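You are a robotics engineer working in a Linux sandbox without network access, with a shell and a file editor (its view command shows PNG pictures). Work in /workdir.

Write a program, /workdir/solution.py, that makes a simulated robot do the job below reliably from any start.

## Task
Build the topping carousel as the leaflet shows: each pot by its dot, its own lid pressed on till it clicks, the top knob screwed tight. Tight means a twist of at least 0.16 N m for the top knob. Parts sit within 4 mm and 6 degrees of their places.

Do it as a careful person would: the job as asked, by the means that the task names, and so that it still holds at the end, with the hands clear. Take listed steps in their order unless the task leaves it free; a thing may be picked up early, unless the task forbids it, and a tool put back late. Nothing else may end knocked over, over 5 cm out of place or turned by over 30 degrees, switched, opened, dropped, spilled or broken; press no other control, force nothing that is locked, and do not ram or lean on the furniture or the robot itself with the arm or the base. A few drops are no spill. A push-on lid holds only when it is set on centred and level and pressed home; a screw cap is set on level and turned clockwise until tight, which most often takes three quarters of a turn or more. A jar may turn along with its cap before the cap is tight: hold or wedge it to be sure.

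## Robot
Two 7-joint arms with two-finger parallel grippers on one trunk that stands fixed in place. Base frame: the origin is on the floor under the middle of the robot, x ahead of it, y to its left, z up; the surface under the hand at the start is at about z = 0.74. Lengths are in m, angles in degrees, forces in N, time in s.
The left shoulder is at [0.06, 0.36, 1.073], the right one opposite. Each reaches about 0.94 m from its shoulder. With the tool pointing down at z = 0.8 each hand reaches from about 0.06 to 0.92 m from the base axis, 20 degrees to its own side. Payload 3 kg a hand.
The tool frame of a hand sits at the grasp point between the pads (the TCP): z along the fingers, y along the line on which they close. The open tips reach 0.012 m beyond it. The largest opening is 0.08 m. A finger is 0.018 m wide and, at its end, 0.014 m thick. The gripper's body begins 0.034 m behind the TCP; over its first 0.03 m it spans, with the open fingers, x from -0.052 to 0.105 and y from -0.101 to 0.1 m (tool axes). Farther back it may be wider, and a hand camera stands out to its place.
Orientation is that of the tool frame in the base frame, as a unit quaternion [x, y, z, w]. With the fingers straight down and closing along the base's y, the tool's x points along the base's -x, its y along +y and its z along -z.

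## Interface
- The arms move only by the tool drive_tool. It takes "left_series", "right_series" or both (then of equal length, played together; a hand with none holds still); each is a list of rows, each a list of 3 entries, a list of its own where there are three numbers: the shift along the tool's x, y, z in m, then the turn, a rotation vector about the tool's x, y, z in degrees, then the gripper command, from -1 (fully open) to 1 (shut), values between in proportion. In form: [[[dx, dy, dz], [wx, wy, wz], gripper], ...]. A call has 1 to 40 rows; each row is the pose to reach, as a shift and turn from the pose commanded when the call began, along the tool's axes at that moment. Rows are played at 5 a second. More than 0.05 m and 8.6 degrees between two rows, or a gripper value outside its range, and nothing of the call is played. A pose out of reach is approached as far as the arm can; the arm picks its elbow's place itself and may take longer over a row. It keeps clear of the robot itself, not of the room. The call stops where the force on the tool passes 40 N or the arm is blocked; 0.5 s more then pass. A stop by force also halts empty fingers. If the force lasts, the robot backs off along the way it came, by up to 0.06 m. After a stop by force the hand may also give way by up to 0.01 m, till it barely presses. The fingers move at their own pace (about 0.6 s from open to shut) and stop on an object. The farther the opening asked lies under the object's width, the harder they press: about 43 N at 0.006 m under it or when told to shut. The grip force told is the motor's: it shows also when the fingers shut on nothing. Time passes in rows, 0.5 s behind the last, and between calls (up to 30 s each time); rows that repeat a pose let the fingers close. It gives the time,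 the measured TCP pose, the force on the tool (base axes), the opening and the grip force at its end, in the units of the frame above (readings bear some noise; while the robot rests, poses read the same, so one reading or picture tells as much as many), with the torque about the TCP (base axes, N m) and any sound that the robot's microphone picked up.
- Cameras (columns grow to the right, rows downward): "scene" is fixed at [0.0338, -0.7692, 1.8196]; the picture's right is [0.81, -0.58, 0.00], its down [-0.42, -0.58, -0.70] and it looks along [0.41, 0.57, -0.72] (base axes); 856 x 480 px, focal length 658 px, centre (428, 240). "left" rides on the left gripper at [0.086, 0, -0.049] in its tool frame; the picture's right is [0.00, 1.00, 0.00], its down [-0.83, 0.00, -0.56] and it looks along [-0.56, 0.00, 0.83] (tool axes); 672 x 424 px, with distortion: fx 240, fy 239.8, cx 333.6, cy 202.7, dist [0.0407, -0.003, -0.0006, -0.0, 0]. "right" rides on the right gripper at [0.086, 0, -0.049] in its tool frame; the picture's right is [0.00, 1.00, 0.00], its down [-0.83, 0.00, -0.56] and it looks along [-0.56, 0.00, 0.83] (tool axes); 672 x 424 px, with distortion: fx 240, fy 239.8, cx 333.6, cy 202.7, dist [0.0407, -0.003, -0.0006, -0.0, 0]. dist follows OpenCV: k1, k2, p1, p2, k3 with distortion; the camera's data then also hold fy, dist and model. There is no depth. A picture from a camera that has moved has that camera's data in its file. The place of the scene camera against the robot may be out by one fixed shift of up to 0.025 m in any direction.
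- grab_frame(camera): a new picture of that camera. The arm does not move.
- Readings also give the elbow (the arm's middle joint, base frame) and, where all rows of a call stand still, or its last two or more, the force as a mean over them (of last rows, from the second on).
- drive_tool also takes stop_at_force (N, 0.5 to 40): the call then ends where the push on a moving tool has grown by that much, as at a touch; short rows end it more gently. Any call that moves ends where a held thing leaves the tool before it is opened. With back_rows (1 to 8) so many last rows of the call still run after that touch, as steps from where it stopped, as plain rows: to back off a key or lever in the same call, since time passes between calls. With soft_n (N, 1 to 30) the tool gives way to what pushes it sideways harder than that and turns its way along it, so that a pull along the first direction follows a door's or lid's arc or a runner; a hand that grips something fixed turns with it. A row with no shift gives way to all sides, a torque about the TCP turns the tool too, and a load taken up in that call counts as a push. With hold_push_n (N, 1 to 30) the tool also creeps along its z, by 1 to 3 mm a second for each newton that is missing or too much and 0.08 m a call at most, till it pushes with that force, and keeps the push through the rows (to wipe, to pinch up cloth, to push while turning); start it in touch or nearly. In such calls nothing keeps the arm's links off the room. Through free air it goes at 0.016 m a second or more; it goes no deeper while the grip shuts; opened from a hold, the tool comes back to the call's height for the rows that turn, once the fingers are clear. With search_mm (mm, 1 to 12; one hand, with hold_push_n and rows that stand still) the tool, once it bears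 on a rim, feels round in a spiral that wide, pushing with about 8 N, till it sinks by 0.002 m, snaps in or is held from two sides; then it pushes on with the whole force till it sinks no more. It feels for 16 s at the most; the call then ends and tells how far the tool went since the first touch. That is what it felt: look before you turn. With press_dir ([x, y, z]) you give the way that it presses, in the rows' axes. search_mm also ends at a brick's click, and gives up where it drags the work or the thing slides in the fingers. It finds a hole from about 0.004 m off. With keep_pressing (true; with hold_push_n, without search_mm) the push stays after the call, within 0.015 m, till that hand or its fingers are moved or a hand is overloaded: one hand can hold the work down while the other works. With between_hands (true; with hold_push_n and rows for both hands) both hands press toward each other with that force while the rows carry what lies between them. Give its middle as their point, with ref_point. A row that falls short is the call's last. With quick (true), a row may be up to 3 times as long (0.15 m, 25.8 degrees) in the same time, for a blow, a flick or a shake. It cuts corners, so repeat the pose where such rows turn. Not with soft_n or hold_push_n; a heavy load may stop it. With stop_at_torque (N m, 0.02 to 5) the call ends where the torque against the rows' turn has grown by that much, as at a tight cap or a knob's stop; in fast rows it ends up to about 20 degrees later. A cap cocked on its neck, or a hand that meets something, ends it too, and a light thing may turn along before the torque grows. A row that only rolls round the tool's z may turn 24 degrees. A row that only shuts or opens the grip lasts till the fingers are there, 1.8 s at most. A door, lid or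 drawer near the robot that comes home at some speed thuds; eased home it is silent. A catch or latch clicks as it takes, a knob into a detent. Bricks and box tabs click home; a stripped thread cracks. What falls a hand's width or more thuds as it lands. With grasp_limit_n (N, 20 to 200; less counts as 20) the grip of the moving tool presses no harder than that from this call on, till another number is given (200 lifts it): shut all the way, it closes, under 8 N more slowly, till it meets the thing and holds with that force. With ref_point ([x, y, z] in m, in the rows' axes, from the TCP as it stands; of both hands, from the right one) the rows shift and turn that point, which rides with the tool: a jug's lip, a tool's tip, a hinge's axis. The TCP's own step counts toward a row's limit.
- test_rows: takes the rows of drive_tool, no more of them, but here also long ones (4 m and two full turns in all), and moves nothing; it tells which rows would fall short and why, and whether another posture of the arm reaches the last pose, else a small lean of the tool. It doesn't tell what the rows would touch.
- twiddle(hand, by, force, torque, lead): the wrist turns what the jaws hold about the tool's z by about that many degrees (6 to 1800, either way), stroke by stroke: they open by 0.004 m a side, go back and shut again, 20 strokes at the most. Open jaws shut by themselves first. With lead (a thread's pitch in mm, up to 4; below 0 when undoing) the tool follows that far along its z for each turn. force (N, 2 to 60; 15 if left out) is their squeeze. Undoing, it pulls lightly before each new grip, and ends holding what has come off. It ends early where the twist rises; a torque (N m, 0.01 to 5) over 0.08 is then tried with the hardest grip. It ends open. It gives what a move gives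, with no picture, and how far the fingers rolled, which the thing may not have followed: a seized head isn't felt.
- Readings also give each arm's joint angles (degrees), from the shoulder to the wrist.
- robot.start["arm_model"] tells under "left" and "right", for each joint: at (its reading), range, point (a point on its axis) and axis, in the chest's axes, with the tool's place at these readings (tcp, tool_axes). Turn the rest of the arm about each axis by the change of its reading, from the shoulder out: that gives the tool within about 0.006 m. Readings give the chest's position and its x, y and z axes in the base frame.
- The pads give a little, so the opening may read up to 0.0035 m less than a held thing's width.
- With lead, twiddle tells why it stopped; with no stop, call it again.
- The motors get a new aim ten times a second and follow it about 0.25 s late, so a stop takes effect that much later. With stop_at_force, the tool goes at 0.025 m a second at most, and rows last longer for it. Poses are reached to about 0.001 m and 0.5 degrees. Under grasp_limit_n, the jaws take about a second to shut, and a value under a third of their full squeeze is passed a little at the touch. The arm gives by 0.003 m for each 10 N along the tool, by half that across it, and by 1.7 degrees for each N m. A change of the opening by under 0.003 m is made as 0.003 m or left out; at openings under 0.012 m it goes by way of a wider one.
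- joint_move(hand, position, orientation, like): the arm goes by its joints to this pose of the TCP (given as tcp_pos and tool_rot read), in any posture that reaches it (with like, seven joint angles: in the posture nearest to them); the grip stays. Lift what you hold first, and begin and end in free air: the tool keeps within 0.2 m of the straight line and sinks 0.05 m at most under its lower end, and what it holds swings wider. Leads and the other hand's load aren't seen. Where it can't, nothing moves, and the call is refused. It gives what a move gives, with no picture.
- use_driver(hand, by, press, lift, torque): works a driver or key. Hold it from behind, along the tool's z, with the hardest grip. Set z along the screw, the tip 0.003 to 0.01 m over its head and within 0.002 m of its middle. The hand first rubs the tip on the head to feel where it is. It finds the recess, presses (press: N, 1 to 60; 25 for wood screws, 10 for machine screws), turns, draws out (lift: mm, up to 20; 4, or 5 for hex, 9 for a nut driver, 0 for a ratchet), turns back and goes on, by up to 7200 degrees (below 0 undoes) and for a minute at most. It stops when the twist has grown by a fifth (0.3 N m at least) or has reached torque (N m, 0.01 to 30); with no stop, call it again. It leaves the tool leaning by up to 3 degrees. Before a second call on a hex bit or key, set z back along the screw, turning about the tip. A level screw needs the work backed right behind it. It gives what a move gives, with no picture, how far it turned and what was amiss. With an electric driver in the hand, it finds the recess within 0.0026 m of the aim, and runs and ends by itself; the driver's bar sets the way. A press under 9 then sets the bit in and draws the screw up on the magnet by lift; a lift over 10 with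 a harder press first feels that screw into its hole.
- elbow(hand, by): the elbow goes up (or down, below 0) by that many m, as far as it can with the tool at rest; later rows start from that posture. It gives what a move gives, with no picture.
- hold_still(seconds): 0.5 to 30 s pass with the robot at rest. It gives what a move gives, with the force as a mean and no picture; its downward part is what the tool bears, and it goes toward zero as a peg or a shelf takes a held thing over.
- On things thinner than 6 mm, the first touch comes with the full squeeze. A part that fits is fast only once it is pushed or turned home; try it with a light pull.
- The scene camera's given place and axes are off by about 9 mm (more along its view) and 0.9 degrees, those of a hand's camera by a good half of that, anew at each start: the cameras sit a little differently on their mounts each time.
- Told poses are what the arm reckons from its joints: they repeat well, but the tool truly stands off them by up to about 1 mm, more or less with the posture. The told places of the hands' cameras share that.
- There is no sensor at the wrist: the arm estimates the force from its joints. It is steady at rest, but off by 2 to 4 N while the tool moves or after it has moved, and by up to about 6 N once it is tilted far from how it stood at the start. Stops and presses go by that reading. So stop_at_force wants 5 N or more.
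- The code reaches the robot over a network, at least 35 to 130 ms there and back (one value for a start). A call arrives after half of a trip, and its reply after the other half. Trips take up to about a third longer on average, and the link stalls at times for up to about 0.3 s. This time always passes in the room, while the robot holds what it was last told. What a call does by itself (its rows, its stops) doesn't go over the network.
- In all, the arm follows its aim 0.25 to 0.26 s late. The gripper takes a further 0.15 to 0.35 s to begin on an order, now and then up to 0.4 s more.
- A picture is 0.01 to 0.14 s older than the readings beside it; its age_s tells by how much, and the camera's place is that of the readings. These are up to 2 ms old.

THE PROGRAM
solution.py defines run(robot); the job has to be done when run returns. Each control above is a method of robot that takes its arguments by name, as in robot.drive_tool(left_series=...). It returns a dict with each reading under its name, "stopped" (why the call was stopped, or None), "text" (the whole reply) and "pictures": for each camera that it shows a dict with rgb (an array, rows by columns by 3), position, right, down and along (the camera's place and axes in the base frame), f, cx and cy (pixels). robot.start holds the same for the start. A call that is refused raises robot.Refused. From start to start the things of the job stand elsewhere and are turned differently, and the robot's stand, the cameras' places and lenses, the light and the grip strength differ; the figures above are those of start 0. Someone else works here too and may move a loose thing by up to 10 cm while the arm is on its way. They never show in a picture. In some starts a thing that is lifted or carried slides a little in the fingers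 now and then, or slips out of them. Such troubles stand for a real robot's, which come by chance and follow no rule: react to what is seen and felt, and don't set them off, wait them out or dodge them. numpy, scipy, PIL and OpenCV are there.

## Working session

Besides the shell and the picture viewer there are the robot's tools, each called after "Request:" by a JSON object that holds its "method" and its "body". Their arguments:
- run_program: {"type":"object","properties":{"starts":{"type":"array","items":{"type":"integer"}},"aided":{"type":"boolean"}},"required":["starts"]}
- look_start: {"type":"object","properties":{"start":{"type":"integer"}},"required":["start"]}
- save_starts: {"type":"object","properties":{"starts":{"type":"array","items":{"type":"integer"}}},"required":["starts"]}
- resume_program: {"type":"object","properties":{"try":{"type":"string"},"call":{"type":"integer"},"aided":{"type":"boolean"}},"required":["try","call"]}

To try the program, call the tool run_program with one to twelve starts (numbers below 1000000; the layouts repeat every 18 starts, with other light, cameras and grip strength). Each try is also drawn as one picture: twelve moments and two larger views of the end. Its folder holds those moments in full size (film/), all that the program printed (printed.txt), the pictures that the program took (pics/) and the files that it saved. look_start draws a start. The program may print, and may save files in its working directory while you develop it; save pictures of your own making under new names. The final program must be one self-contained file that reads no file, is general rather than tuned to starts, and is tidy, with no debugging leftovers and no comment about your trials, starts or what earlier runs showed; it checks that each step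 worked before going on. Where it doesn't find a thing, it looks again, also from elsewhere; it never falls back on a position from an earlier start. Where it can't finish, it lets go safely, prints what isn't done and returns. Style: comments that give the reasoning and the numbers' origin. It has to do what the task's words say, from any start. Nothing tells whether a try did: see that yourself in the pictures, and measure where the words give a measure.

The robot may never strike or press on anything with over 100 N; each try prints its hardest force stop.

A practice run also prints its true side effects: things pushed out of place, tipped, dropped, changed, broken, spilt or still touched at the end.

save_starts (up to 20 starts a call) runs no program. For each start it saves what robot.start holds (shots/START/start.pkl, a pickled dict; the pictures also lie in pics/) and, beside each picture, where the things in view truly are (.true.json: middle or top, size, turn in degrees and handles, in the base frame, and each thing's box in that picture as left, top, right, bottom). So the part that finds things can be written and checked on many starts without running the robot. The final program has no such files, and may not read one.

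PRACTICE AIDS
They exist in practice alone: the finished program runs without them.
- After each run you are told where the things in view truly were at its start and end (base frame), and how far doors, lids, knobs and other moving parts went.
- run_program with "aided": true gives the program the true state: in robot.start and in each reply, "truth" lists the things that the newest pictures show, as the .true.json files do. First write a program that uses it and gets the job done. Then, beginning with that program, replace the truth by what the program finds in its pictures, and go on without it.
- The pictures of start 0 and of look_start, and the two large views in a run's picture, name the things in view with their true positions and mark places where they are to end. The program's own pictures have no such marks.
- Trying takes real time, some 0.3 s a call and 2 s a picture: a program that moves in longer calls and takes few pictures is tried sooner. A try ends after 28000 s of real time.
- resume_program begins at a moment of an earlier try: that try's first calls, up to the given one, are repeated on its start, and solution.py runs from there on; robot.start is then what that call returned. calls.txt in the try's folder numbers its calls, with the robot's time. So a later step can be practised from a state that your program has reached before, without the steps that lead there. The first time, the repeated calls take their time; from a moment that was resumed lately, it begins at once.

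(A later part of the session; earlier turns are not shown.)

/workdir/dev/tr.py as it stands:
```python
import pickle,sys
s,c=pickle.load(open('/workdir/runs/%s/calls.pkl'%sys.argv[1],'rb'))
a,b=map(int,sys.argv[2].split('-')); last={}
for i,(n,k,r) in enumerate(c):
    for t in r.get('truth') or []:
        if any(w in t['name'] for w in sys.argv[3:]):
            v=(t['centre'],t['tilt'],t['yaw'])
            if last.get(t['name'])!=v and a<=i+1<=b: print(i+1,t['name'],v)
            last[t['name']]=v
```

Request:
{"method": "run_program", "body": {"starts": [91,92,93,94,95,96], "aided": true}}

```text
start 91: the program ran to its end; ended at 1138 s after 402 calls; force stops 0; side effects: none; picture: runs/047_start91/film.png
truly, at the start (base frame, m): marble foot middle [0.68, 0.301, 0.829], turned -93.0 degrees; bearing ring middle [0.658, 0.799, 0.746], turned 100.0 degrees; turntable middle [0.656, 0.558, 0.764], turned -90.0 degrees; salsa pot middle [0.653, 0.006, 0.765], turned -90.0 degrees; sour cream pot middle [0.735, 0.088, 0.765], turned -90.0 degrees; guacamole pot middle [0.571, 0.088, 0.765], turned -90.0 degrees; cheese dip pot middle [0.735, 0.006, 0.765], turned -90.0 degrees; pickled onion pot middle [0.642, 0.089, 0.765], turned -168.0 degrees; sweet corn pot middle [0.571, 0.006, 0.765], turned -90.0 degrees; spacer column middle [0.842, 0.796, 0.77], turned 137.0 degrees; bottle tier middle [0.823, 0.54, 0.759], turned -90.0 degrees; red sauce bottle middle [0.805, 0.065, 0.789], turned 134.0 degrees; green sauce bottle middle [0.618, -0.256, 0.785], turned 40.0 degrees; red lid middle [0.571, -0.158, 0.751], turned -90.0 degrees; white lid middle [0.653, -0.076, 0.751], turned -90.0 degrees; green lid middle [0.794, -0.251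, 0.747], turned 154.0 degrees
truly, at the end (base frame, m): turntable middle [0.68, 0.301, 0.796], turned -92.0 degrees; sour cream pot middle [0.754, 0.256, 0.802], turned -32.0 degrees; guacamole pot middle [0.758, 0.342, 0.802], turned -90.0 degrees; pickled onion pot middle [0.608, 0.348, 0.802], turned -169.0 degrees; sweet corn pot middle [0.604, 0.262, 0.802], turned -91.0 degrees; bottle tier middle [0.68, 0.301, 0.89], turned -91.0 degrees; red sauce bottle middle [0.682, 0.355, 0.925], turned 44.0 degrees; green sauce bottle middle [0.678, 0.247, 0.925], turned 99.0 degrees; red lid middle [0.676, 0.215, 0.82], turned -60.0 degrees; white lid middle [0.754, 0.256, 0.82], turned -90.0 degrees; green lid middle [0.758, 0.342, 0.82], turned 154.0 degrees; orange lid middle [0.683, 0.387, 0.82], turned -22.0 degrees; purple lid middle [0.608, 0.348, 0.82], turned -91.0 degrees; yellow lid middle [0.604, 0.262, 0.82], turned 3.0 degrees; top knob middle [0.68, 0.301, 0.921], turned 87.0 degrees
turntable: it slipped out of the fingers
orange lid: something has been moved
The carousel is built.

start 92: the program ran to its end; ended at 1218 s after 401 calls; force stops 0; side effects: none; picture: runs/047_start92/film.png
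truly, at the start (base frame, m): marble foot middle [0.647, 0.12, 0.829], turned -76.0 degrees; bearing ring middle [0.766, 0.661, 0.746], turned 144.0 degrees; turntable middle [0.606, 0.408, 0.764], turned -90.0 degrees; salsa pot middle [0.603, -0.144, 0.765], turned -90.0 degrees; sour cream pot middle [0.685, -0.062, 0.765], turned -90.0 degrees; guacamole pot middle [0.349, -0.012, 0.761], turned 93.0 degrees; cheese dip pot middle [0.685, -0.144, 0.765], turned -90.0 degrees; pickled onion pot middle [0.603, -0.062, 0.765], turned -90.0 degrees; sweet corn pot middle [0.521, -0.144, 0.765], turned -90.0 degrees; spacer column middle [0.33, 0.249, 0.77], turned 54.0 degrees; bottle tier middle [0.773, 0.39, 0.759], turned -90.0 degrees; red sauce bottle middle [0.855, 0.055, 0.785], turned 113.0 degrees; green sauce bottle middle [0.901, -0.033, 0.785], turned -45.0 degrees; red lid middle [0.446, -0.426, 0.747], turned -71.0 degrees; white lid middle [0.603, -0.226, 0.751], turned -90.0 degrees; green lid middle [0.743, -0.314, 0.751], turned -120.0 degrees
truly, at the end (base frame, m): marble foot middle [0.647, 0.12, 0.829], turned -76.0 degrees; turntable middle [0.648, 0.12, 0.796], turned -93.0 degrees; salsa pot middle [0.643, 0.034, 0.802], turned -91.0 degrees; sour cream pot middle [0.72, 0.074, 0.802], turned -91.0 degrees; guacamole pot middle [0.725, 0.16, 0.802], turned 92.0 degrees; pickled onion pot middle [0.576, 0.168, 0.802], turned -82.0 degrees; sweet corn pot middle [0.571, 0.081, 0.802], turned -32.0 degrees; bottle tier middle [0.648, 0.12, 0.89], turned -92.0 degrees; red sauce bottle middle [0.651, 0.175, 0.925], turned 84.0 degrees; green sauce bottle middle [0.646, 0.065, 0.925], turned 5.0 degrees; white lid middle [0.72, 0.074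, 0.82], turned -88.0 degrees; green lid middle [0.725, 0.16, 0.82], turned -39.0 degrees; orange lid middle [0.651, 0.206, 0.82], turned -48.0 degrees; purple lid middle [0.576, 0.168, 0.82], turned -89.0 degrees; yellow lid middle [0.571, 0.081, 0.82], turned -112.0 degrees; top knob middle [0.647, 0.12, 0.921], turned -5.0 degrees
The carousel is built.

start 93: the program ran to its end; ended at 985 s after 343 calls; force stops 0; side effects: none; picture: runs/047_start93/film.png
truly, at the start (base frame, m): marble foot middle [0.622, 0.141, 0.829], turned -159.0 degrees; bearing ring middle [0.546, 0.661, 0.746], turned -24.0 degrees; turntable middle [0.606, 0.408, 0.764], turned -90.0 degrees; salsa pot middle [0.603, -0.144, 0.765], turned -90.0 degrees; sour cream pot middle [0.685, -0.046, 0.765], turned -27.0 degrees; guacamole pot middle [0.405, -0.107, 0.761], turned 116.0 degrees; cheese dip pot middle [0.685, -0.144, 0.765], turned -90.0 degrees; pickled onion pot middle [0.595, -0.053, 0.765], turned -107.0 degrees; sweet corn pot middle [0.521, -0.144, 0.765], turned -90.0 degrees; spacer column middle [0.397, 0.276, 0.77], turned 85.0 degrees; bottle tier middle [0.773, 0.39, 0.759], turned -90.0 degrees; red sauce bottle middle [0.779, -0.328, 0.789], turned -128.0 degrees; green sauce bottle middle [0.89, 0.042, 0.785], turned -79.0 degrees; red lid middle [0.521, -0.308, 0.751], turned -90.0 degrees; white lid middle [0.603, -0.226, 0.751], turned -90.0 degrees; green lid middle [0.685, -0.308, 0.751], turned -90.0 degrees
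truly, at the end (base frame, m): marble foot middle [0.622, 0.141, 0.829], turned -159.0 degrees; turntable middle [0.622, 0.141, 0.796], turned -91.0 degrees; salsa pot middle [0.621, 0.054, 0.802], turned -92.0 degrees; cheese dip pot middle [0.623, 0.227, 0.802], turned -130.0 degrees; spacer column middle [0.622, 0.141, 0.846], turned 85.0 degrees; bottle tier middle [0.622, 0.141, 0.89], turned -91.0 degrees; red sauce bottle middle [0.623, 0.194, 0.925], turned -128.0 degrees; green sauce bottle middle [0.622, 0.087, 0.925], turned -28.0 degrees; red lid middle [0.621, 0.054, 0.82], turned -91.0 degrees; white lid middle [0.696, 0.098, 0.82], turned -84.0 degrees; green lid middle [0.697, 0.184, 0.82], turned -9.0 degrees; orange lid middle [0.623, 0.227, 0.82], turned -49.0 degrees; purple lid middle [0.548, 0.185, 0.82], turned -89.0 degrees; yellow lid middle [0.547, 0.099, 0.82], turned -99.0 degrees; top knob middle [0.622, 0.141, 0.921], turned -34.0 degrees
red lid: something has been moved
The carousel is built.

start 94: the program ran to its end; ended at 1138 s after 400 calls; force stops 0; side effects: none; picture: runs/047_start94/film.png
truly, at the start (base frame, m): marble foot middle [0.632, -0.001, 0.829], turned -91.0 degrees; bearing ring middle [0.571, 0.584, 0.746], turned -179.0 degrees; turntable middle [0.594, 0.288, 0.764], turned -87.0 degrees; salsa pot middle [0.603, -0.244, 0.765], turned -90.0 degrees; sour cream pot middle [0.71, -0.168, 0.765], turned -86.0 degrees; guacamole pot middle [0.521, -0.162, 0.765], turned -90.0 degrees; cheese dip pot middle [0.685, -0.244, 0.765], turned -90.0 degrees; pickled onion pot middle [0.603, -0.162, 0.765], turned -90.0 degrees; sweet corn pot middle [0.438, -0.185, 0.761], turned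 -77.0 degrees; spacer column middle [0.707, 0.597, 0.77], turned -87.0 degrees; bottle tier middle [0.762, 0.279, 0.759], turned -87.0 degrees; red sauce bottle middle [0.926, -0.226, 0.785], turned 46.0 degrees; green sauce bottle middle [0.916, -0.147, 0.785], turned 89.0 degrees; red lid middle [0.539, -0.514, 0.747], turned -56.0 degrees; white lid middle [0.603, -0.326, 0.751], turned -90.0 degrees; green lid middle [0.659, -0.507, 0.747], turned 161.0 degrees
truly, at the end (base frame, m): marble foot middle [0.632, -0.001, 0.829], turned -91.0 degrees; turntable middle [0.631, 0.0, 0.796], turned -87.0 degrees; salsa pot middle [0.637, -0.087, 0.802], turned -90.0 degrees; sour cream pot middle [0.708, -0.04, 0.802], turned -85.0 degrees; guacamole pot middle [0.704, 0.046, 0.802], turned -19.0 degrees; cheese dip pot middle [0.626, 0.086, 0.802], turned -88.0 degrees; sweet corn pot middle [0.559, -0.047, 0.802], turned -67.0 degrees; spacer column middle [0.632, -0.001, 0.846], turned -86.0 degrees; bottle tier middle [0.632, 0.0, 0.89], turned -87.0 degrees; green sauce bottle middle [0.635, -0.055, 0.925], turned 159.0 degrees; red lid middle [0.637, -0.087, 0.82], turned -56.0 degrees; white lid middle [0.708, -0.04, 0.82], turned -86.0 degrees; green lid middle [0.704, 0.046, 0.82], turned -154.0 degrees; orange lid middle [0.626, 0.086, 0.82], turned -167.0 degrees; purple lid middle [0.555, 0.039, 0.82], turned -87.0 degrees; yellow lid middle [0.559, -0.047, 0.82], turned -17.0 degrees
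orange lid: it slipped out of the fingers
red lid: it did not go into its seat
spacer: stopped in row 7 (left hand): the arm was blocked; the commanded pose is now the measured one
The carousel is built.

start 95: the program ran to its end; ended at 948 s after 332 calls; force stops 0; side effects: none; picture: runs/047_start95/film.png
truly, at the start (base frame, m): marble foot middle [0.613, 0.324, 0.829], turned 160.0 degrees; bearing ring middle [0.715, 0.874, 0.746], turned 90.0 degrees; turntable middle [0.606, 0.608, 0.764], turned -90.0 degrees; salsa pot middle [0.603, 0.056, 0.765], turned -90.0 degrees; sour cream pot middle [0.704, 0.128, 0.765], turned 105.0 degrees; guacamole pot middle [0.411, 0.139, 0.761], turned -154.0 degrees; cheese dip pot middle [0.685, 0.056, 0.765], turned -90.0 degrees; pickled onion pot middle [0.59, 0.153, 0.765], turned -67.0 degrees; sweet corn pot middle [0.521, 0.056, 0.765], turned -90.0 degrees; spacer column middle [0.536, 0.847, 0.77], turned -41.0 degrees; bottle tier middle [0.773, 0.59, 0.759], turned -90.0 degrees; red sauce bottle middle [0.78, 0.228, 0.785], turned 65.0 degrees; green sauce bottle middle [0.867, 0.039, 0.785], turned 170.0 degrees; red lid middle [0.554, -0.224, 0.747], turned -92.0 degrees; white lid middle [0.603, -0.026, 0.751], turned -90.0 degrees; green lid middle [0.685, -0.108, 0.751], turned -90.0 degrees
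truly, at the end (base frame, m): turntable middle [0.613, 0.325, 0.796], turned -90.0 degrees; sour cream pot middle [0.688, 0.282, 0.802], turned 106.0 degrees; guacamole pot middle [0.687, 0.368, 0.802], turned -153.0 degrees; pickled onion pot middle [0.538, 0.367, 0.802], turned -5.0 degrees; sweet corn pot middle [0.538, 0.282, 0.802], turned -91.0 degrees; bottle tier middle [0.613, 0.324, 0.89], turned -90.0 degrees; red sauce bottle middle [0.612, 0.378, 0.925], turned 65.0 degrees; green sauce bottle middle [0.612, 0.27, 0.925], turned -148.0 degrees; red lid middle [0.614, 0.238, 0.82], turned -51.0 degrees; white lid middle [0.688, 0.282, 0.82], turned -88.0 degrees; green lid middle [0.687, 0.368, 0.82], turned -128.0 degrees; orange lid middle [0.612, 0.411, 0.82], turned -40.0 degrees; purple lid middle [0.538, 0.367, 0.82], turned -89.0 degrees; yellow lid middle [0.538, 0.282, 0.82], turned -10.0 degrees; top knob middle [0.613, 0.324, 0.921], turned 103.0 degrees
The carousel is built.

start 96: the program ran to its end; ended at 1106 s after 385 calls; force stops 0; side effects: none; picture: runs/047_start96/film.png
truly, at the start (base frame, m): marble foot middle [0.668, 0.275, 0.829], turned 17.0 degrees; bearing ring middle [0.815, 0.693, 0.75], turned -92.0 degrees; turntable middle [0.649, 0.559, 0.764], turned -92.0 degrees; salsa pot middle [0.653, 0.006, 0.765], turned -90.0 degrees; sour cream pot middle [0.778, 0.1, 0.765], turned 150.0 degrees; guacamole pot middle [0.571, 0.088, 0.765], turned -90.0 degrees; cheese dip pot middle [0.735, 0.006, 0.765], turned -90.0 degrees; pickled onion pot middle [0.653, 0.088, 0.765], turned -90.0 degrees; sweet corn pot middle [0.571, 0.006, 0.765], turned -90.0 degrees; spacer column middle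 [0.606, 0.83, 0.77], turned -86.0 degrees; bottle tier middle [0.816, 0.535, 0.759], turned -92.0 degrees; red sauce bottle middle [0.631, -0.139, 0.789], turned -178.0 degrees; green sauce bottle middle [0.871, 0.211, 0.785], turned -59.0 degrees; red lid middle [0.571, -0.158, 0.751], turned -90.0 degrees; white lid middle [0.653, -0.076, 0.751], turned -90.0 degrees; green lid middle [0.814, -0.161, 0.751], turned 97.0 degrees
truly, at the end (base frame, m): marble foot middle [0.668, 0.275, 0.829], turned 17.0 degrees; turntable middle [0.668, 0.275, 0.796], turned -99.0 degrees; sour cream pot middle [0.735, 0.22, 0.802], turned 148.0 degrees; guacamole pot middle [0.748, 0.306, 0.802], turned -91.0 degrees; cheese dip pot middle [0.681, 0.36, 0.802], turned -73.0 degrees; pickled onion pot middle [0.601, 0.329, 0.802], turned -92.0 degrees; sweet corn pot middle [0.588, 0.244, 0.802], turned -92.0 degrees; bottle tier middle [0.668, 0.275, 0.89], turned -99.0 degrees; red sauce bottle middle [0.677, 0.329, 0.925], turned -178.0 degrees; green sauce bottle middle [0.659, 0.221, 0.925], turned -50.0 degrees; white lid middle [0.735, 0.22, 0.82], turned -131.0 degrees; green lid middle [0.748, 0.306, 0.82], turned -141.0 degrees; orange lid middle [0.681, 0.36, 0.82], turned 151.0 degrees; purple lid middle [0.601, 0.329, 0.82], turned 159.0 degrees; yellow lid middle [0.588, 0.244, 0.82], turned 8.0 degrees; top knob middle [0.668, 0.275, 0.921], turned 81.0 degrees
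The carousel is built.
```

```bash
cd /workdir/dev; cat src/30_vision.py
```

```text
# ---------------------------------------------------------------------------- the hand

OPEN = 0.08
CLEARANCE = 0.016        # how much wider than a part the fingers open to pass it


def finger_boxes(width):
    """Both fingers as boxes (x, y, z from; x, y, z to): pad, slanted middle and root."""
    one = np.array([(-0.0095, 0, -0.006, 0.0095, 0.0145, 0.012),
                    (-0.0105, 0, -0.014, 0.0105, 0.020, -0.006),
                    (-0.0105, 0.008, -0.034, 0.0105, 0.025, -0.014)])
    one[:, [1, 4]] += width / 2
    return np.vstack([one, one[:, [0, 4, 2, 3, 1, 5]] * [1, -1, 1, 1, -1, 1]])


# Palm, the block opposite the camera, the camera on its stick, and the wrist.
BODY_BOXES = np.array([(-0.032, -0.102, -0.1, 0.032, 0.102, -0.034),
                       (-0.054, -0.045, -0.13, 0.0, 0.045, -0.044),
                       (0.072, -0.026, -0.09, 0.112, 0.026, -0.034),
                       (0.0, -0.02, -0.115, 0.1, 0.02, -0.08),
                       (-0.05, -0.05, -0.27, 0.05, 0.05, -0.1)])


def corners(box):
    return np.array(list(itertools.product(*box.reshape(2, 3).T)))


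def surface(boxes, spacing):
    """Points all over the faces of some boxes."""
    points = []
    for box in boxes:
        lines = [np.linspace(a, b, int((b - a) / spacing) + 2) for a, b in box.reshape(2, 3).T]
        grid = np.stack(np.meshgrid(*lines), -1).reshape(-1, 3)
        points.append(grid[((grid == box[:3]) | (grid == box[3:])).any(1)])
    return np.vstack(points)


# The points lie close enough for the spindle not to slip between them.
BODY = surface(BODY_BOXES, 0.012)
# From the wrist's middle, with y along the sixth joint's axis and z towards the elbow.
FOREARM = surface(np.array([(-0.055, -0.12, -0.04, 0.055, 0.12, 0.2),
                            (-0.06, -0.08, 0.2, 0.06, 0.08, 0.32)]), 0.014)
HALF_BALL = np.array([np.cos(drop) * heading(azimuth) - np.sin(drop) * UP
                      for drop in np.radians([0, 30, 60, 85]) for azimuth in range(0, 360, 30)])


# ---------------------------------------------------------------------------- seeing

# Hue (degrees), least saturation and least brightness of each colour after white balance.
# The ranges take in both a pot and its filling.
HUES = {"red": (-12, 11, 0.55, 0.2), "orange": (17, 35, 0.66, 0.5),
        "yellow": (41, 58, 0.55, 0.5), "green": (66, 150, 0.35, 0.12),
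        "purple": (-105, -24, 0.27, 0.2), "brass": (30, 52, 0.55, 0.25),
        "wood": (27, 42, 0.42, 0.35)}
SEEN = 0.25              # edges match by 0.3 to 0.9 on a part, and by less than this beside it
TABLE_TINT = np.array([1.12, 1.0, 0.82])       # the table's colour when marble shows neutral


def faint_slope(brightness):
    """The slope, in grey levels a pixel, of an edge that counts by half. The cameras' grain
    makes about 1 and the wood's figure up to 3 in full light; in shadow, all edges are fainter."""
    return np.clip(1 + 0.04 * brightness, 2, 5)


class Camera:
    """What is learnt about a hand camera: its true seat on the mount and its tint."""

    def __init__(self, picture, tcp, tool):
        eye, axes = self.told(picture)
        self.eye_in_tool, self.axes_in_tool = (eye - tcp) @ tool, tool.T @ axes
        self.forget()

    def forget(self):
        self.shift, self.turn, self.gain = np.zeros(3), np.eye(3), np.ones(3)
        self.doubt = 0.01                      # how far the seat may still be off

    def set_seat(self, shift, turn, views):
        self.shift, self.turn = shift, turn
        for view in views:
            view.refresh()

    def fit_seat(self, views, anchor):
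        """Fit the seat together with one large part.

        Seen from one side, the part's lower edge can pass for its rim, 0.025 m away, and the
        fit finds home only from within 0.012 m. So it starts from a grid of places.
        """
        fits = []
        for x, y in itertools.product(np.linspace(-0.03, 0.03, 5), repeat=2):
            self.set_seat(np.zeros(3), np.eye(3), views)
            trial = anchor.put(anchor.pos + [x, y, 0], anchor.rot)
            for reaches in ((12, 9, 6, 4), (3, 2, 1.5)):
                adjust(views, [trial], (0.02, 0.02, 0.002, 0, 0, 5), (), reaches, self)
            fits.append((evidence(views, trial)[0], trial.pos, trial.rot, self.shift, self.turn))
        note("seat fits", np.round(sorted(fit[0] for fit in fits)[:-9:-1], 2))  # DBG
        _, anchor.pos, anchor.rot, shift, turn = max(fits, key=lambda fit: fit[0])
        self.set_seat(shift, turn, views)

    def balance(self, views):
        """Set the white balance from the strip of table in front of the trays."""
        floor = Floor(views)
        strip = (floor.x > 0.3) & (floor.x < 0.48) & (abs(floor.y - 0.15) < 0.45)
        laid = [floor.seen(view, view.image, TABLE_Z) for view in views]
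        colour = np.median(np.vstack([image[strip & (weight > 0.5)] for image, weight in laid]), 0)
        self.gain = TABLE_TINT / (colour / colour[1])
        for view in views:
            view.refresh()

    @staticmethod
    def told(picture):
        axes = np.column_stack([picture["right"], picture["down"], picture["along"]])
        return np.array(picture["position"], float), Rotation.from_matrix(axes).as_matrix()


class View:
    """A picture with the camera's place and the pose of the hand that took it."""

    def __init__(self, picture, camera, width):
        self.camera, self.width = camera, width
        self.told_eye, self.told_axes = camera.told(picture)
        self.tool = self.told_axes @ camera.axes_in_tool.T
        self.tcp = self.told_eye - self.tool @ camera.eye_in_tool
        self.focal = np.array([picture["f"], picture.get("fy", picture["f"])])
        self.centre = np.array([picture["cx"], picture["cy"]])
        self.lens = np.array(picture.get("dist", np.zeros(5)), float)
        self.image = cv2.GaussianBlur(picture["rgb"].astype(np.float32), (0, 0), 0.7)
        self.tensor = None
        self.refresh()

    def refresh(self):
        """Take over the camera's latest calibration."""
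        self.eye = self.told_eye + self.told_axes @ self.camera.shift
        self.axes = self.told_axes @ self.camera.turn
        self.paints = {}
        # The fingers, and the palm's rounded edge as it shows at the picture's border.
        self.hand = (np.vstack([finger_boxes(self.width), (-0.03, -0.1, -0.04, 0.012, 0.1, -0.034)])
                     + self.camera.doubt * np.array([-1, -1, -1, 1, 1, 1]))
        self.free = np.ones(self.image.shape[:2], np.uint8)
        for box in self.hand:
            outline = self.project(self.tcp + corners(box) @ self.tool.T)
            cv2.fillConvexPoly(self.free, cv2.convexHull(outline.round().astype(np.int32)), 0)

    def project(self, points):
        local = (points - self.eye) @ self.axes
        depth = np.maximum(local[..., 2], 1e-3)
        x, y = np.clip(local[..., 0] / depth, -3, 3), np.clip(local[..., 1] / depth, -3, 3)
        k1, k2, p1, p2, k3 = self.lens
        r2 = x * x + y * y
        bounded = np.minimum(r2, 4)            # the lens formula folds back far outside the frame
        scale = 1 + bounded * (k1 + bounded * (k2 + bounded * k3))
        return np.stack([x * scale + 2 * p1 * x * y + p2 * (r2 + 2 * x * x),
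                         y * scale + 2 * p2 * x * y + p1 * (r2 + 2 * y * y)],
                        -1) * self.focal + self.centre

    @staticmethod
    def sample(image, pixels, mode=cv2.INTER_LINEAR):
        grid = pixels.reshape(pixels.shape[0], -1, 2).astype(np.float32)
        values = cv2.remap(image, grid, None, mode)
        return values.reshape(pixels.shape[:-1] + image.shape[2:])

    def sees(self, points):
        """Which points lie in the frame and not behind the hand."""
        pixels = self.project(points)
        framed = ((pixels > 4) & (pixels < np.array(self.free.shape[::-1]) - 5)).all(1)
        eye, ray = (self.eye - self.tcp) @ self.tool, (points - self.eye) @ self.tool
        walls = (self.hand.reshape(-1, 2, 3) - eye) / (ray[:, None, None] + 1e-12)
        enters, leaves = walls.min(2).max(2), walls.max(2).min(2)
        return framed & ~((enters < np.minimum(leaves, 1)) & (leaves > 0)).any(1)

    def paint(self, colour):
        """How well each pixel matches a named colour, from 0 to 1."""
        if not self.paints:
            balanced = self.image * self.camera.gain.astype(np.float32)
            hue, saturation, value = cv2.split(cv2.cvtColor(balanced, cv2.COLOR_RGB2HSV))
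            # The cameras set their exposure themselves: brightness counts against the picture's.
            self.paints["hsv"] = wrap(hue), saturation, value / np.median(value[::4, ::4])
        if colour not in self.paints:
            hue, saturation, value = self.paints["hsv"]
            if colour == "black":              # 0.2 to 0.35 on the black parts, 0.3 to 0.45 on a tray
                match = ramp(value, 0.7, 0.25) * ramp(saturation, 0.6, 0.4)
            elif colour == "white":
                match = ramp(saturation, 0.22, 0.13) * ramp(value, 0.6, 0.9)
            else:
                low, high, strong, bright = HUES[colour]
                match = (ramp(hue, low - 6, low) * ramp(hue, high + 6, high)
                         * ramp(saturation, strong - 0.12, strong) * ramp(value, bright / 2, bright))
            self.paints[colour] = match.astype(np.float32)
        return self.paints[colour]

    def normals(self, points, tangents):
        pixels = self.project(points)
        along = self.project(points + 1e-4 * tangents) - pixels
        along /= np.linalg.norm(along, axis=1)[:, None] + 1e-12
        return pixels, along, along[:, ::-1] * [1, -1]

    def find_edges(self, points, tangents, reach):
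        """For each model point, how many pixels away the nearest clear edge runs."""
        pixels, along, normal = self.normals(points, tangents)
        steps = np.arange(-reach - 1, reach + 1.01, 0.5)
        probes = (pixels[:, None, None] + normal[:, None, None] * steps[:, None, None]
                  + along[:, None, None] * np.array([[-1.2], [0], [1.2]]))
        colours = self.sample(self.image, probes, cv2.INTER_CUBIC).mean(2)
        slope = np.linalg.norm(colours[:, 2:] - colours[:, :-2], axis=2)
        before, here, after, steps = slope[:, :-2], slope[:, 1:-1], slope[:, 2:], steps[2:-2]
        merit = np.where((here >= before) & (here >= after), here, 0) * np.exp(-(steps / reach) ** 2)
        best = np.arange(len(points)), merit.argmax(1)
        bend = np.minimum(before[best] - 2 * here[best] + after[best], -1e-6)
        offset = steps[best[1]] + np.clip(0.25 * (before[best] - after[best]) / bend, -0.5, 0.5)
        strength = here[best] / faint_slope(colours.mean((1, 2)))
        return offset, normal, ramp(strength, 0.4, 1.4) * (merit[best] > 0)

    def edge_match(self, points, tangents, shifts):
        """How well the picture's edges run along the model's, summed, at each shift."""
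        if self.tensor is None:
            soft = cv2.GaussianBlur(self.image, (0, 0), 0.7)
            gx, gy = (cv2.Sobel(soft, cv2.CV_32F, *order, scale=0.125) for order in ((1, 0), (0, 1)))
            tensor = np.stack([(gx * gx - gy * gy).sum(2), 2 * (gx * gy).sum(2)], -1)
            self.tensor = tensor / ((gx * gx + gy * gy).sum(2) + faint_slope(soft.mean(2)) ** 2)[..., None]
        normal = self.normals(points, tangents)[2]
        doubled = np.c_[normal[:, 0] ** 2 - normal[:, 1] ** 2, 2 * normal.prod(1)]
        return (self.sample(self.tensor, self.project(points + shifts[:, None])) * doubled).sum((1, 2))


def adjust(views, things, slack, others=(), reaches=(4, 2.5, 1.5, 1.5), camera=None, yaw=0):
    """Move things until their outlines lie on the edges of the pictures.

    slack says how far they are expected to be off: along and about x, y and z, with these
    axes turned by yaw. If a camera is named, its seat on the mount is fitted as well.
    """
    spread = np.r_[slack[:3], np.radians(slack[3:])] + 1e-7
    frame = np.kron(np.eye(2), about_z(yaw))
    seat = np.diag([0.008 ** -2] * 3 + [np.radians(1) ** -2] * 3)   # as the description gives it
    stiffness = block_diag(*[frame @ np.diag(spread ** -2) @ frame.T] * len(things),
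                           *[seat] * bool(camera))
    moved = np.zeros(len(stiffness))
    for reach in reaches:
        blocks = []
        for view, (index, thing) in itertools.product(views, enumerate(things)):
            points, tangents = thing.outline(view, others)
            if len(points) < 8:
                continue
            offset, normal, weight = view.find_edges(points, tangents, reach)
            probes = view.project(points[:, None] + 1e-5 * np.vstack([np.zeros(3), np.eye(3)]))
            pull = np.einsum("nij,nj->ni", probes[:, 1:] - probes[:, :1], normal) / 1e-5
            slopes, columns = np.c_[pull, np.cross(points - thing.pos, pull)], 6 * index + np.arange(6)
            if camera:
                slopes = np.c_[slopes, -pull @ view.told_axes,
                               -np.cross(points - view.eye, pull) @ view.axes]
                columns = np.r_[columns, len(moved) - 6 + np.arange(6)]
            blocks.append((columns, slopes, offset, weight))
        step = np.zeros(len(moved))
        for _ in range(6):                     # reweighting lets stray edges drop out
            system, load = stiffness.copy(), -stiffness @ moved
            for columns, slopes, offset, weight in blocks:
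                miss = (offset - slopes @ step[columns]) / (0.4 * reach)
                weighted = slopes.T * weight / (1 + miss ** 2) ** 2
                system[np.ix_(columns, columns)] += weighted @ slopes
                load[columns] += weighted @ offset
            step = np.linalg.solve(system, load)
        moved += step
        for thing, change in zip(things, step.reshape(-1, 6)):
            thing.pos = thing.pos + change[:3]
            thing.rot = Rotation.from_rotvec(change[3:]).as_matrix() @ thing.rot
        if camera:
            camera.set_seat(camera.shift + step[-6:-3],
                            camera.turn @ Rotation.from_rotvec(step[-3:]).as_matrix(), views)


def align(views, thing, span, others=(), turns=(0,), lifts=(0,), step=0.002):
    """Put a thing where, within span, its outline best meets edges, and tell how well it does."""
    line = np.arange(-span, span + 1e-6, step)
    shifts = np.array(list(itertools.product(line, line, lifts)))
    start, best = thing.rot, (-np.inf, np.zeros(3), thing.rot)
    for turn in turns:
        thing.rot = about_z(turn) @ start
        total, count = np.zeros(len(shifts)), 0
        for view in views:
            points, tangents = thing.outline(view, others)
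            if len(points) >= 8:
                every = 1 + len(points) // 160
                total += view.edge_match(points[::every], tangents[::every], shifts)
                count += len(points[::every])
        # Where the pictures can't decide, the present estimate wins.
        score = (total / (count + 10) - 0.03 * np.linalg.norm(shifts, axis=1) / span
                 - 0.001 * abs(turn))
        if score.max() > best[0]:
            best = score.max(), shifts[score.argmax()], thing.rot
    thing.pos, thing.rot = thing.pos + best[1], best[2]
    return best[0]


def evidence(views, thing, others=(), ballast=15):
    """How well a thing's edges and its colour show where it is thought to be (each 0 to 1).

    A few points alone prove nothing, so some more, the ballast, count as missed.
    """
    edges, colours = [0.0, ballast], [0.0, 3.0]
    discs = np.vstack([circle(radius * part, z)[::2, :3] for radius, z in thing.shape.core
                       for part in (0.55, 0.9)])
    for view in views:
        points, tangents = thing.outline(view, others)
        if len(points) >= 8:
            match = view.edge_match(points, tangents, np.zeros((1, 3)))
            edges = np.add(edges, [match[0], len(points)])
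        points = thing.to_base(discs)
        points = points[view.sees(points) & thing.in_the_open(points, view, others)]
        if len(points):
            match = view.sample(view.paint(thing.colour), view.project(points))
            colours = np.add(colours, [match.sum(), len(match)])
    return edges[0] / edges[1], colours[0] / colours[1]


def snugness(views, thing, others):
    """The share of a fitted outline that has an edge within a pixel. A wrong pose on the right
    blob has edges running near its outline too, but two or three pixels off."""
    hits, count = 0.0, 15
    for view in views:
        points, tangents = thing.outline(view, others)
        if len(points) >= 8:
            offset, _, weight = view.find_edges(points, tangents, 2.5)
            hits, count = hits + weight @ np.exp(-offset ** 2), count + len(points)
    return hits / count


def shows_other_face(view, lid, others):
    """Whether a close view shows that a lid lies the other way round than was thought.

    Only its open face has an inner edge. That matches by 0.75 or more, a closed face by under 0.2.
    """
    eye = lid.to_own(view.eye)
    edge = circle(0.024, lid.shape.height * (eye[2] > 0))
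    points, tangents = lid.to_base(edge[:, :3]), edge[:, 3:] @ lid.rot.T
    shown = view.sees(points) & lid.in_the_open(points, view, others)
    if shown.mean() < 0.5 or abs(eye[2]) < 0.4 * np.linalg.norm(eye):      # too little of it shows
        return False
    match = view.edge_match(points[shown], tangents[shown], np.zeros((1, 3)))[0] / shown.sum()
    note("face", lid.name, "eye %.2f match %.2f" % (eye[2] / np.linalg.norm(eye), match))  # DBG
    return (match > 0.45) == (eye[2] > 0)


class Floor:
    """Pictures laid onto a grid over the part of the table that the arms can reach."""

    STEP = 0.004

    def __init__(self, views):
        self.views, self.pixels = views, {}
        self.x, self.y = np.meshgrid(np.arange(0.2, 1.06, self.STEP),
                                     np.arange(-0.75, 1.1, self.STEP), indexing="ij")
        self.points = np.stack([self.x, self.y], -1)

    def seen(self, view, image, z):
        """A picture laid onto the level z, and where it has anything to tell."""
        if (view, z) not in self.pixels:
            pixels = view.project(np.stack([self.x, self.y, z + 0 * self.x], -1))
            # Flatter than some 35 degrees, things hide one another too much.
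            steep = ramp(np.hypot(self.x - view.eye[0], self.y - view.eye[1]) / (view.eye[2] - z), 1.5, 0.8)
            weight = view.sample(view.free, pixels) * steep
            self.pixels[view, z] = pixels.astype(np.float32), weight.astype(np.float32)
        pixels, weight = self.pixels[view, z]
        return view.sample(image, pixels), weight

    def mean(self, images, z):
        maps = [self.seen(view, image, z) for view, image in zip(self.views, images)]
        return sum(m * weight for m, weight in maps) / (sum(weight for _, weight in maps) + 0.1)

    def stencil(self, reach, yaw):
        """For the cells round a middle one, how far they lie from it along and across a yaw."""
        line = np.arange(-int(reach / self.STEP), int(reach / self.STEP) + 1) * self.STEP
        return abs(np.tensordot(about_z(-yaw)[:2, :2], np.meshgrid(line, line, indexing="ij"), 1))

    def smooth(self, values, radius, half_length=0.0, yaw=0.0):
        """The mean over a disc, or over a bar with round ends."""
        along, across = self.stencil(radius + half_length, yaw)
        kernel = np.hypot(np.maximum(along - half_length, 0), across) <= radius
        return cv2.filter2D(values, -1, np.float32(kernel / kernel.sum()))

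    def framed(self, values, size, yaw):
        """By how much the values just inside a rectangle's border pass those just outside it."""
        along, across = self.stencil(0.65 * max(size), yaw)
        out = np.maximum(along - size[0] / 2, across - size[1] / 2) / 0.006
        kernel = -out * np.exp(-out ** 2 / 2)
        return cv2.filter2D(values, -1, np.float32(kernel / kernel[kernel > 0].sum()))

    def near(self, place, radius):
        return np.hypot(self.x - place[0], self.y - place[1]) < radius

    def peaks(self, scores, count, spacing=0.03, least=0.05):
        """The best places in a stack of score maps, each with its map's number."""
        score, found = np.max(scores, 0), []
        while len(found) < count and score.max() > least:
            best = np.unravel_index(score.argmax(), score.shape)
            found.append((self.points[best], np.argmax([layer[best] for layer in scores])))
            score[self.near(self.points[best], spacing)] = 0
        return found

    def standing(self, thing, allowed):
        """Places and yaws where the views show the thing's colour through its whole
        height, and not all round it."""
        paints = [view.paint(thing.colour) for view in self.views]
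        cuts = [(radius, self.mean(paints, TABLE_Z + TRAY_FLOOR / 2 + z)) for radius, z in thing.shape.core]
        half_length, yaws = (TIER_WELL, range(0, 180, 15)) if thing.kind == "tier" else (0, [0])
        scores = []
        for yaw in yaws:
            inside = [self.smooth(cut, radius, half_length, yaw) for radius, cut in cuts]
            round_about = self.smooth(cuts[-1][1], cuts[-1][0] + 0.025, half_length, yaw)
            scores.append(allowed * ((np.mean(inside, 0) + np.min(inside, 0)) / 2 - 0.7 * round_about))
        # Every shadow on a tray looks black, so the black parts need more candidates.
        count = 24 if thing.colour == "black" else 8
        return [(place, yaws[layer]) for place, layer in self.peaks(scores, count)]

    def blobs(self, thing, others, heights):
        """Places, not far above the given heights, where the views agree on a patch of the
        thing's colour that no other thing accounts for. Those near its last place come first."""
        paints = [view.paint(thing.colour).copy() for view in self.views]
        for (view, paint), other in itertools.product(zip(self.views, paints), others):
            for piece in other.shape.pieces * (other.colour == thing.colour):
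                outline = view.project(other.to_base(piece)).round().astype(np.int32)
                cv2.fillConvexPoly(paint, cv2.convexHull(outline), 0)
        radius, support = 0.8 * thing.shape.core[0][0], cv2.dilate(heights, np.ones((13, 13)))
        levels, scores = np.arange(TABLE_Z + 0.012, SPINDLE_TIP + 0.02, 0.01), []
        likely = 1 if thing.pos is None else 1 + 2 * self.near(thing.pos, 0.15)
        for z in levels:
            cut = self.mean(paints, z)
            scores.append((self.smooth(cut, radius) - 0.7 * self.smooth(cut, radius + 0.03))
                          * (z > heights) * (z < support + 0.04) * likely)
        return [at_height(place, levels[layer]) for place, layer in self.peaks(scores, 6)]


class Relief:
    """A map of heights in cells of 2 mm, to keep the hands clear of things."""

    STEP, CORNER, SIZE = 0.002, np.array([0.1, -0.9]), (560, 1100)

    def __init__(self, heights):
        self.heights = np.full(self.SIZE, heights, np.float32)

    @classmethod
    def cells(cls, points):
        return np.clip(((points[..., :2] - cls.CORNER) / cls.STEP).round().astype(np.int32),
                       0, np.subtract(cls.SIZE, 1))

    def at(self, points):
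        return self.heights[tuple(np.moveaxis(self.cells(points), -1, 0))]

    def draw(self, points, z):
        """Set the height under a convex body."""
        cv2.fillConvexPoly(self.heights, cv2.convexHull(np.int32(self.cells(points)[:, ::-1])), float(z))

    def widened(self, margin):
        size = 2 * round(margin / self.STEP) + 1
        return Relief(cv2.dilate(self.heights, cv2.getStructuringElement(cv2.MORPH_ELLIPSE, (size, size))))
```

```bash
cd /workdir; grep -n "did not go into" -B48 runs/047_start94/notes.txt | cut -d- -f2- | grep -v "err \[.*\] *$" | grep -v "route\|dots" | cut -c1-175 | awk '/stop_at_f=6/ || !/ mv /'; echo; grep -n "arm was blocked" -B14 -A22 runs/047_start94/notes.txt | cut -d- -f2- | cut -c1-185 | head -60
```

```text
240  580.8 confirm turntable [ 0.6304 -0.0011  0.776 ] [0.3 0.8 0. ] yaw 90.4 tilt 0.0 e 0.64 c 0.91
240  580.8 confirm white lid [ 0.7053 -0.0448  0.8134] [-0.9 -0.6  0.1] yaw 1.0 tilt 1.9 e 0.71 c 0.86
240  580.8 SEATED white lid [-0.9 -0.6  0.1] tilt 1.9 turn 0.0
240  580.8 ===== red lid advance
240  580.8 grip red lid (1.96, 'right', 90.0, 0.0, 0.0, 90.0)
242  586.0 confirm red lid [ 0.538  -0.514   0.7391] [-1.2  0.8 -0.9] yaw -0.0 tilt 0.0 e 0.67 c 0.78
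242  586.0 face red lid eye 0.87 match -0.02
244  589.3 confirm red lid [ 0.5378 -0.5135  0.7396] [-0.2  0.5 -0.4] yaw -0.0 tilt 0.0 e 0.65 c 0.88
248  599.8 in hand red lid [-1.   1.5  0.9] lean -0.4 e 0.49
248  599.8 confirm turntable [ 0.6301 -0.0018  0.776 ] [-0.2 -0.6  0. ] yaw 89.6 tilt 0.0 e 0.49 c 0.85
248  599.8 confirm red pot [ 0.6307 -0.0886  0.781 ] [0.7 0.1 0.5] yaw -2.6 tilt 0.0 e 0.67 c 0.88
250  604.8     mv r goal [ 0.6324 -0.0876  0.8241] 90/0 err [ 1.1 -0.6 11.8] F [-0.3 -1.1  0. ] w 0.0548 j [ 32  34  -7 108   7  39 -69] stop_at_f=6 stopped in row 10 (right h
253  609.2     mv r goal [ 0.6324 -0.0892  0.8241] 90/0 err [ 0.9  0.1 12.6] F [-0.3 -1.1  1.1] w 0.0548 j [ 32  34  -7 108   7  39 -69] stop_at_f=6 stopped in row 9 (right ha
256  613.9     mv r goal [ 0.6323 -0.086   0.8241] 90/0 err [ 0.6 -1.  11.6] F [-1.5 -0.9  0.7] w 0.0548 j [ 32  34  -7 108   6  38 -68] stop_at_f=6 stopped in row 9 (right ha
259  618.5     mv r goal [ 0.6309 -0.0876  0.8241] 90/0 err [ 0.6 -0.2 12.7] F [ 0.  -1.1  0.4] w 0.0548 j [ 32  33  -7 108   6  38 -68] stop_at_f=6 stopped in row 8 (right ha
262  623.0     mv r goal [ 0.6339 -0.0876  0.8241] 90/0 err [-0.1 -0.3 13.7] F [ 0.  -1.7  0.5] w 0.0548 j [ 32  34  -6 108   6  39 -69] stop_at_f=6 stopped in row 8 (right ha
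265  627.3     mv r goal [ 0.6323 -0.0909  0.8241] 90/0 err [ 0.5  0.9 15.5] F [-1.4 -1.4  2. ] w 0.0548 j [ 31  33  -6 108   6  39 -69] stop_at_f=6 stopped in row 7 (right ha
268  631.6     mv r goal [ 0.6302 -0.0897  0.8241] 90/0 err [ 0.3  0.5 14.9] F [-0.9  0.2  3.3] w 0.0548 j [ 31  33  -6 109   6  38 -69] stop_at_f=6 stopped in row 8 (right ha
271  636.0     mv r goal [ 0.6344 -0.0897  0.8241] 90/0 err [ 0.3  0.5 15.1] F [-0.3 -0.4  2.3] w 0.0548 j [ 31  33  -6 108   6  39 -68] stop_at_f=6 stopped in row 8 (right ha
274  640.8     mv r goal [ 0.6323 -0.0844  0.8241] 90/0 err [ 1.  -0.2 12.7] F [ 0.6 -1.1  2.1] w 0.0548 j [ 31  34  -6 108   5  39 -68] stop_at_f=6 stopped in row 10 (right h
667:275  641.8 TROUBLE red lid it did not go into its seat

299  697.1     mv r goal [ 0.6332 -0.086   0.8486] 90/15 err [ 0.4 -0.1 -0.4] F [ 1.8 -1.4 -1. ] w 0.0548 j [  7  32  18 113   9  31 -76] stop_at_f=7 
300  701.0     mv r goal [ 0.6333 -0.0861  0.8259] 90/15 err [ 0.9 -0.3  5.6] F [ 0.9 -0.9  1.8] w 0.0548 j [  7  34  17 112   9  30 -76] stop_at_f=6 stopped in row 16 (right hand): tou
301  705.2     mv r goal [ 0.6333 -0.0861  0.8139] 90/15 err [ 2.9 -1.  15. ] F [ 1.  -1.4  1.4] w 0.0548 j [  7  35  17 112   8  30 -76] stop_at_f=22 heard: snap|stopped in row 18 (rig
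302  706.6     mv r goal [ 0.6333 -0.0861  0.8289] 90/15 err [ 3.4 -1.1 -1.1] F [ 1.6 -1.2 -0.6] w 0.0708 j [  7  35  17 112   8  30 -76]  
303  708.0     mv r goal [ 0.6367 -0.0872  0.9028] 90/15 err [-0.7  0.1 -0.2] F [ 0.3 -0.5 -1.6] w 0.0708 j [  5  26  19 112   9  37 -75]  
304  708.0 confirm turntable [ 0.6304 -0.0022  0.776 ] [ 0.4 -0.5  0. ] yaw 93.0 tilt 0.0 e 0.65 c 0.90
304  708.0 dots 3.5 0 3.5
304  708.0 confirm red lid [ 0.6359 -0.0872  0.8117] [ 0.3  1.5 -1.8] yaw 1.7 tilt 0.5 e 0.64 c 0.88
304  708.0 SEATED red lid [ 0.3  1.5 -1.8] tilt 0.5 turn 0.0
304  708.0 ===== spacer advance
304  708.0 grip spacer (0.3, 'left', -140.0, -40.0, 0.0, -140.0)
304  708.0 route right cost 1.04 top 1.150 low 0.918 aside 0.00 n 17
305  713.6     mv r goal [ 0.33 -0.55  1.15] -20/0 err [-1.  -0.3 -1.9] F [ 0.4 -0.4 -0.9] w 0.0708 j [-32 -42  -3 145  -2  77 -14]  
305  713.6 route left cost 0.86 top 1.139 low 0.877 aside 0.00 n 21
140/-40 err [-308.8 -116.   247.6] F [-0.8 -1.5 -0.9] w 0.0412 j [-125   56  128  137  -42   99   -7]  the left forearm leant on something, up to 18 N|stopped in row 7 (left hand): the 
719:306  716.5 TROUBLE spacer stopped in row 7 (left hand): the arm was blocked; the commanded pose is now the measured one
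307  717.8     mv l goal [0.3984 0.4813 1.1107] -28/-12 err [0.9 0.5 0.3] F [ 0.4 -1.2 -0.4] w 0.0574 j [-125   56  128  137  -42   98   -6]  
308  718.8     mv l goal [0.3985 0.4814 1.1107] -28/-12 err [0.8 0.4 0.3] F [ 0.4 -1.3 -0.1] w 0.0574 j [-125   56  128  137  -42   98   -6]  
308  718.8 ===== spacer find
308  718.8 find spacer
308  718.8 route left cost 0.12 top 1.150 low 1.119 aside 0.07 n 6
309  721.5     mv l goal [0.33 0.47 1.15] 0/0 err [ 0.1  0.4 -0.2] F [ 1.4 -0.6  0.1] w 0.0574 j [-141   70  142  146  -36   98   19]  
310  727.8 straighten left [-22.9, -50.0, 0.4, 149.6, 0.4, 80.4, -22.7] 0
310  727.8 route left cost 0.53 top 1.150 low 1.025 aside 0.00 n 9
311  731.7     mv l goal [0.6207 0.54   1.0074] 50/-10 err [0.3 0.2 0. ] F [ 0.7  0.4 -0.1] w 0.08 j [-27  15   8 106   3  67  30]  
312  731.7 route left cost 0.26 top 1.012 low 1.008 aside 0.02 n 14
313  736.2     mv l goal [0.5897 0.574  1.0117] -40/-15 err [ 0.1  0.1 -0.3] F [-0.7 -0.9 -0.9] w 0.08 j [-30  12  12 111 -17  66 -50]  
314  736.2 route left cost 0.26 top 1.012 low 1.012 aside 0.05 n 14
315  742.7     mv l goal [0.6405 0.5862 1.0117] -130/-15 err [ 0.4  0.2 -0.4] F [ 0.1  1.  -1.2] w 0.08 j [ -40   12   21  118  -18   40 -137]  
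316  742.7   trial spacer [0.708 0.597 0.74 ] e 0.83 c 0.87
316  742.7   trial spacer [0.791 0.358 0.744] e 0.11 c 0.21
316  742.7   trial spacer [0.682 0.468 0.744] e 0.23 c 0.43
316  742.7   trial spacer [0.724 0.26  0.744] e 0.25 c 0.36
316  742.7   trial spacer [0.768 0.335 0.744] e 0.11 c 0.01
316  742.7   trial spacer [0.709 0.468 0.744] e 0.15 c 0.36
316  742.7   trial spacer [0.767 0.384 0.744] e 0.08 c 0.39
316  742.7   trial spacer [0.682 0.468 0.744] e 0.23 c 0.43
316  742.7   trial spacer [0.718 0.29  0.744] e 0.17 c 0.29
```

```bash
cd /workdir; grep -n "mv l\|straighten left" runs/047_start94/notes.txt | awk -F: '$1<720' | tail -5 | cut -c1-250; grep -n "mv l" runs/047_start94/notes.txt | grep leant; echo; grep -l "leant\|blocked" runs/0[34]*/notes.txt; grep -h "leant\|blocked" runs/03[6-9]*/notes.txt runs/04*/notes.txt | cut -c1-260; cd dev; python3 tr.py 047_start94 246-276 "red lid" "salsa" | awk 'NR<14'
```

```text
564:207  503.1     mv l goal [0.6317 0.0829 0.8279] -90/15 err [ 0.1  0.2 -1.3] F [-0.1 -0.6  1.4] w 0.0702 j [-31  57  58 109 -51  41 -39]  
565:208  504.5     mv l goal [0.6317 0.0829 0.9027] -90/15 err [-0.5 -0.2 -0.7] F [ 0.7  0.1 -0.3] w 0.0702 j [-36  51  66 110 -44  47 -41]  
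573:210  510.0     mv l goal [0.33 0.47 1.15] 0/0 err [-0.6 -0.2 -0.3] F [-0.8 -1.   0.1] w 0.0702 j [-140   71  142  146  -36   98   20]  
574:211  512.4 straighten left [-136.7, 63.3, 138.3, 142.8, -33.4, 98.7, 10.5] 0
718:306  716.5     mv l goal [0.7072 0.5973 0.8631] -140/-40 err [-308.8 -116.   247.6] F [-0.8 -1.5 -0.9] w 0.0412 j [-125   56  128  137  -42   99   -7]  the left forearm leant on something, up to 18 N|stopped in row 7 (left hand): the arm was bloc
718:306  716.5     mv l goal [0.7072 0.5973 0.8631] -140/-40 err [-308.8 -116.   247.6] F [-0.8 -1.5 -0.9] w 0.0412 j [-125   56  128  137  -42   99   -7]  the left forearm leant on something, up to 18 N|stopped in row 7 (left hand): the arm was blocked; the commanded pose is now the measured one

runs/047_start94/notes.txt
306  716.5     mv l goal [0.7072 0.5973 0.8631] -140/-40 err [-308.8 -116.   247.6] F [-0.8 -1.5 -0.9] w 0.0412 j [-125   56  128  137  -42   99   -7]  the left forearm leant on something, up to 18 N|stopped in row 7 (left hand): the arm was blocked; the comma
306  716.5 TROUBLE spacer stopped in row 7 (left hand): the arm was blocked; the commanded pose is now the measured one
246 red lid ([0.537, -0.514, 0.748], 0, -56.0)
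247 red lid ([0.632, -0.088, 0.866], 1, -56.0)
249 red lid ([0.633, -0.088, 0.838], 1, -56.0)
250 salsa pot ([0.633, -0.088, 0.802], 0, -92.0)
250 red lid ([0.633, -0.089, 0.828], 1, -56.0)
251 red lid ([0.633, -0.088, 0.835], 1, -56.0)
252 red lid ([0.633, -0.089, 0.837], 1, -56.0)
253 salsa pot ([0.633, -0.089, 0.802], 1, -91.0)
253 red lid ([0.633, -0.089, 0.829], 1, -56.0)
254 salsa pot ([0.633, -0.088, 0.802], 0, -91.0)
254 red lid ([0.633, -0.089, 0.836], 1, -56.0)
255 red lid ([0.632, -0.086, 0.837], 0, -56.0)
256 salsa pot ([0.633, -0.087, 0.802], 0, -91.0)
```

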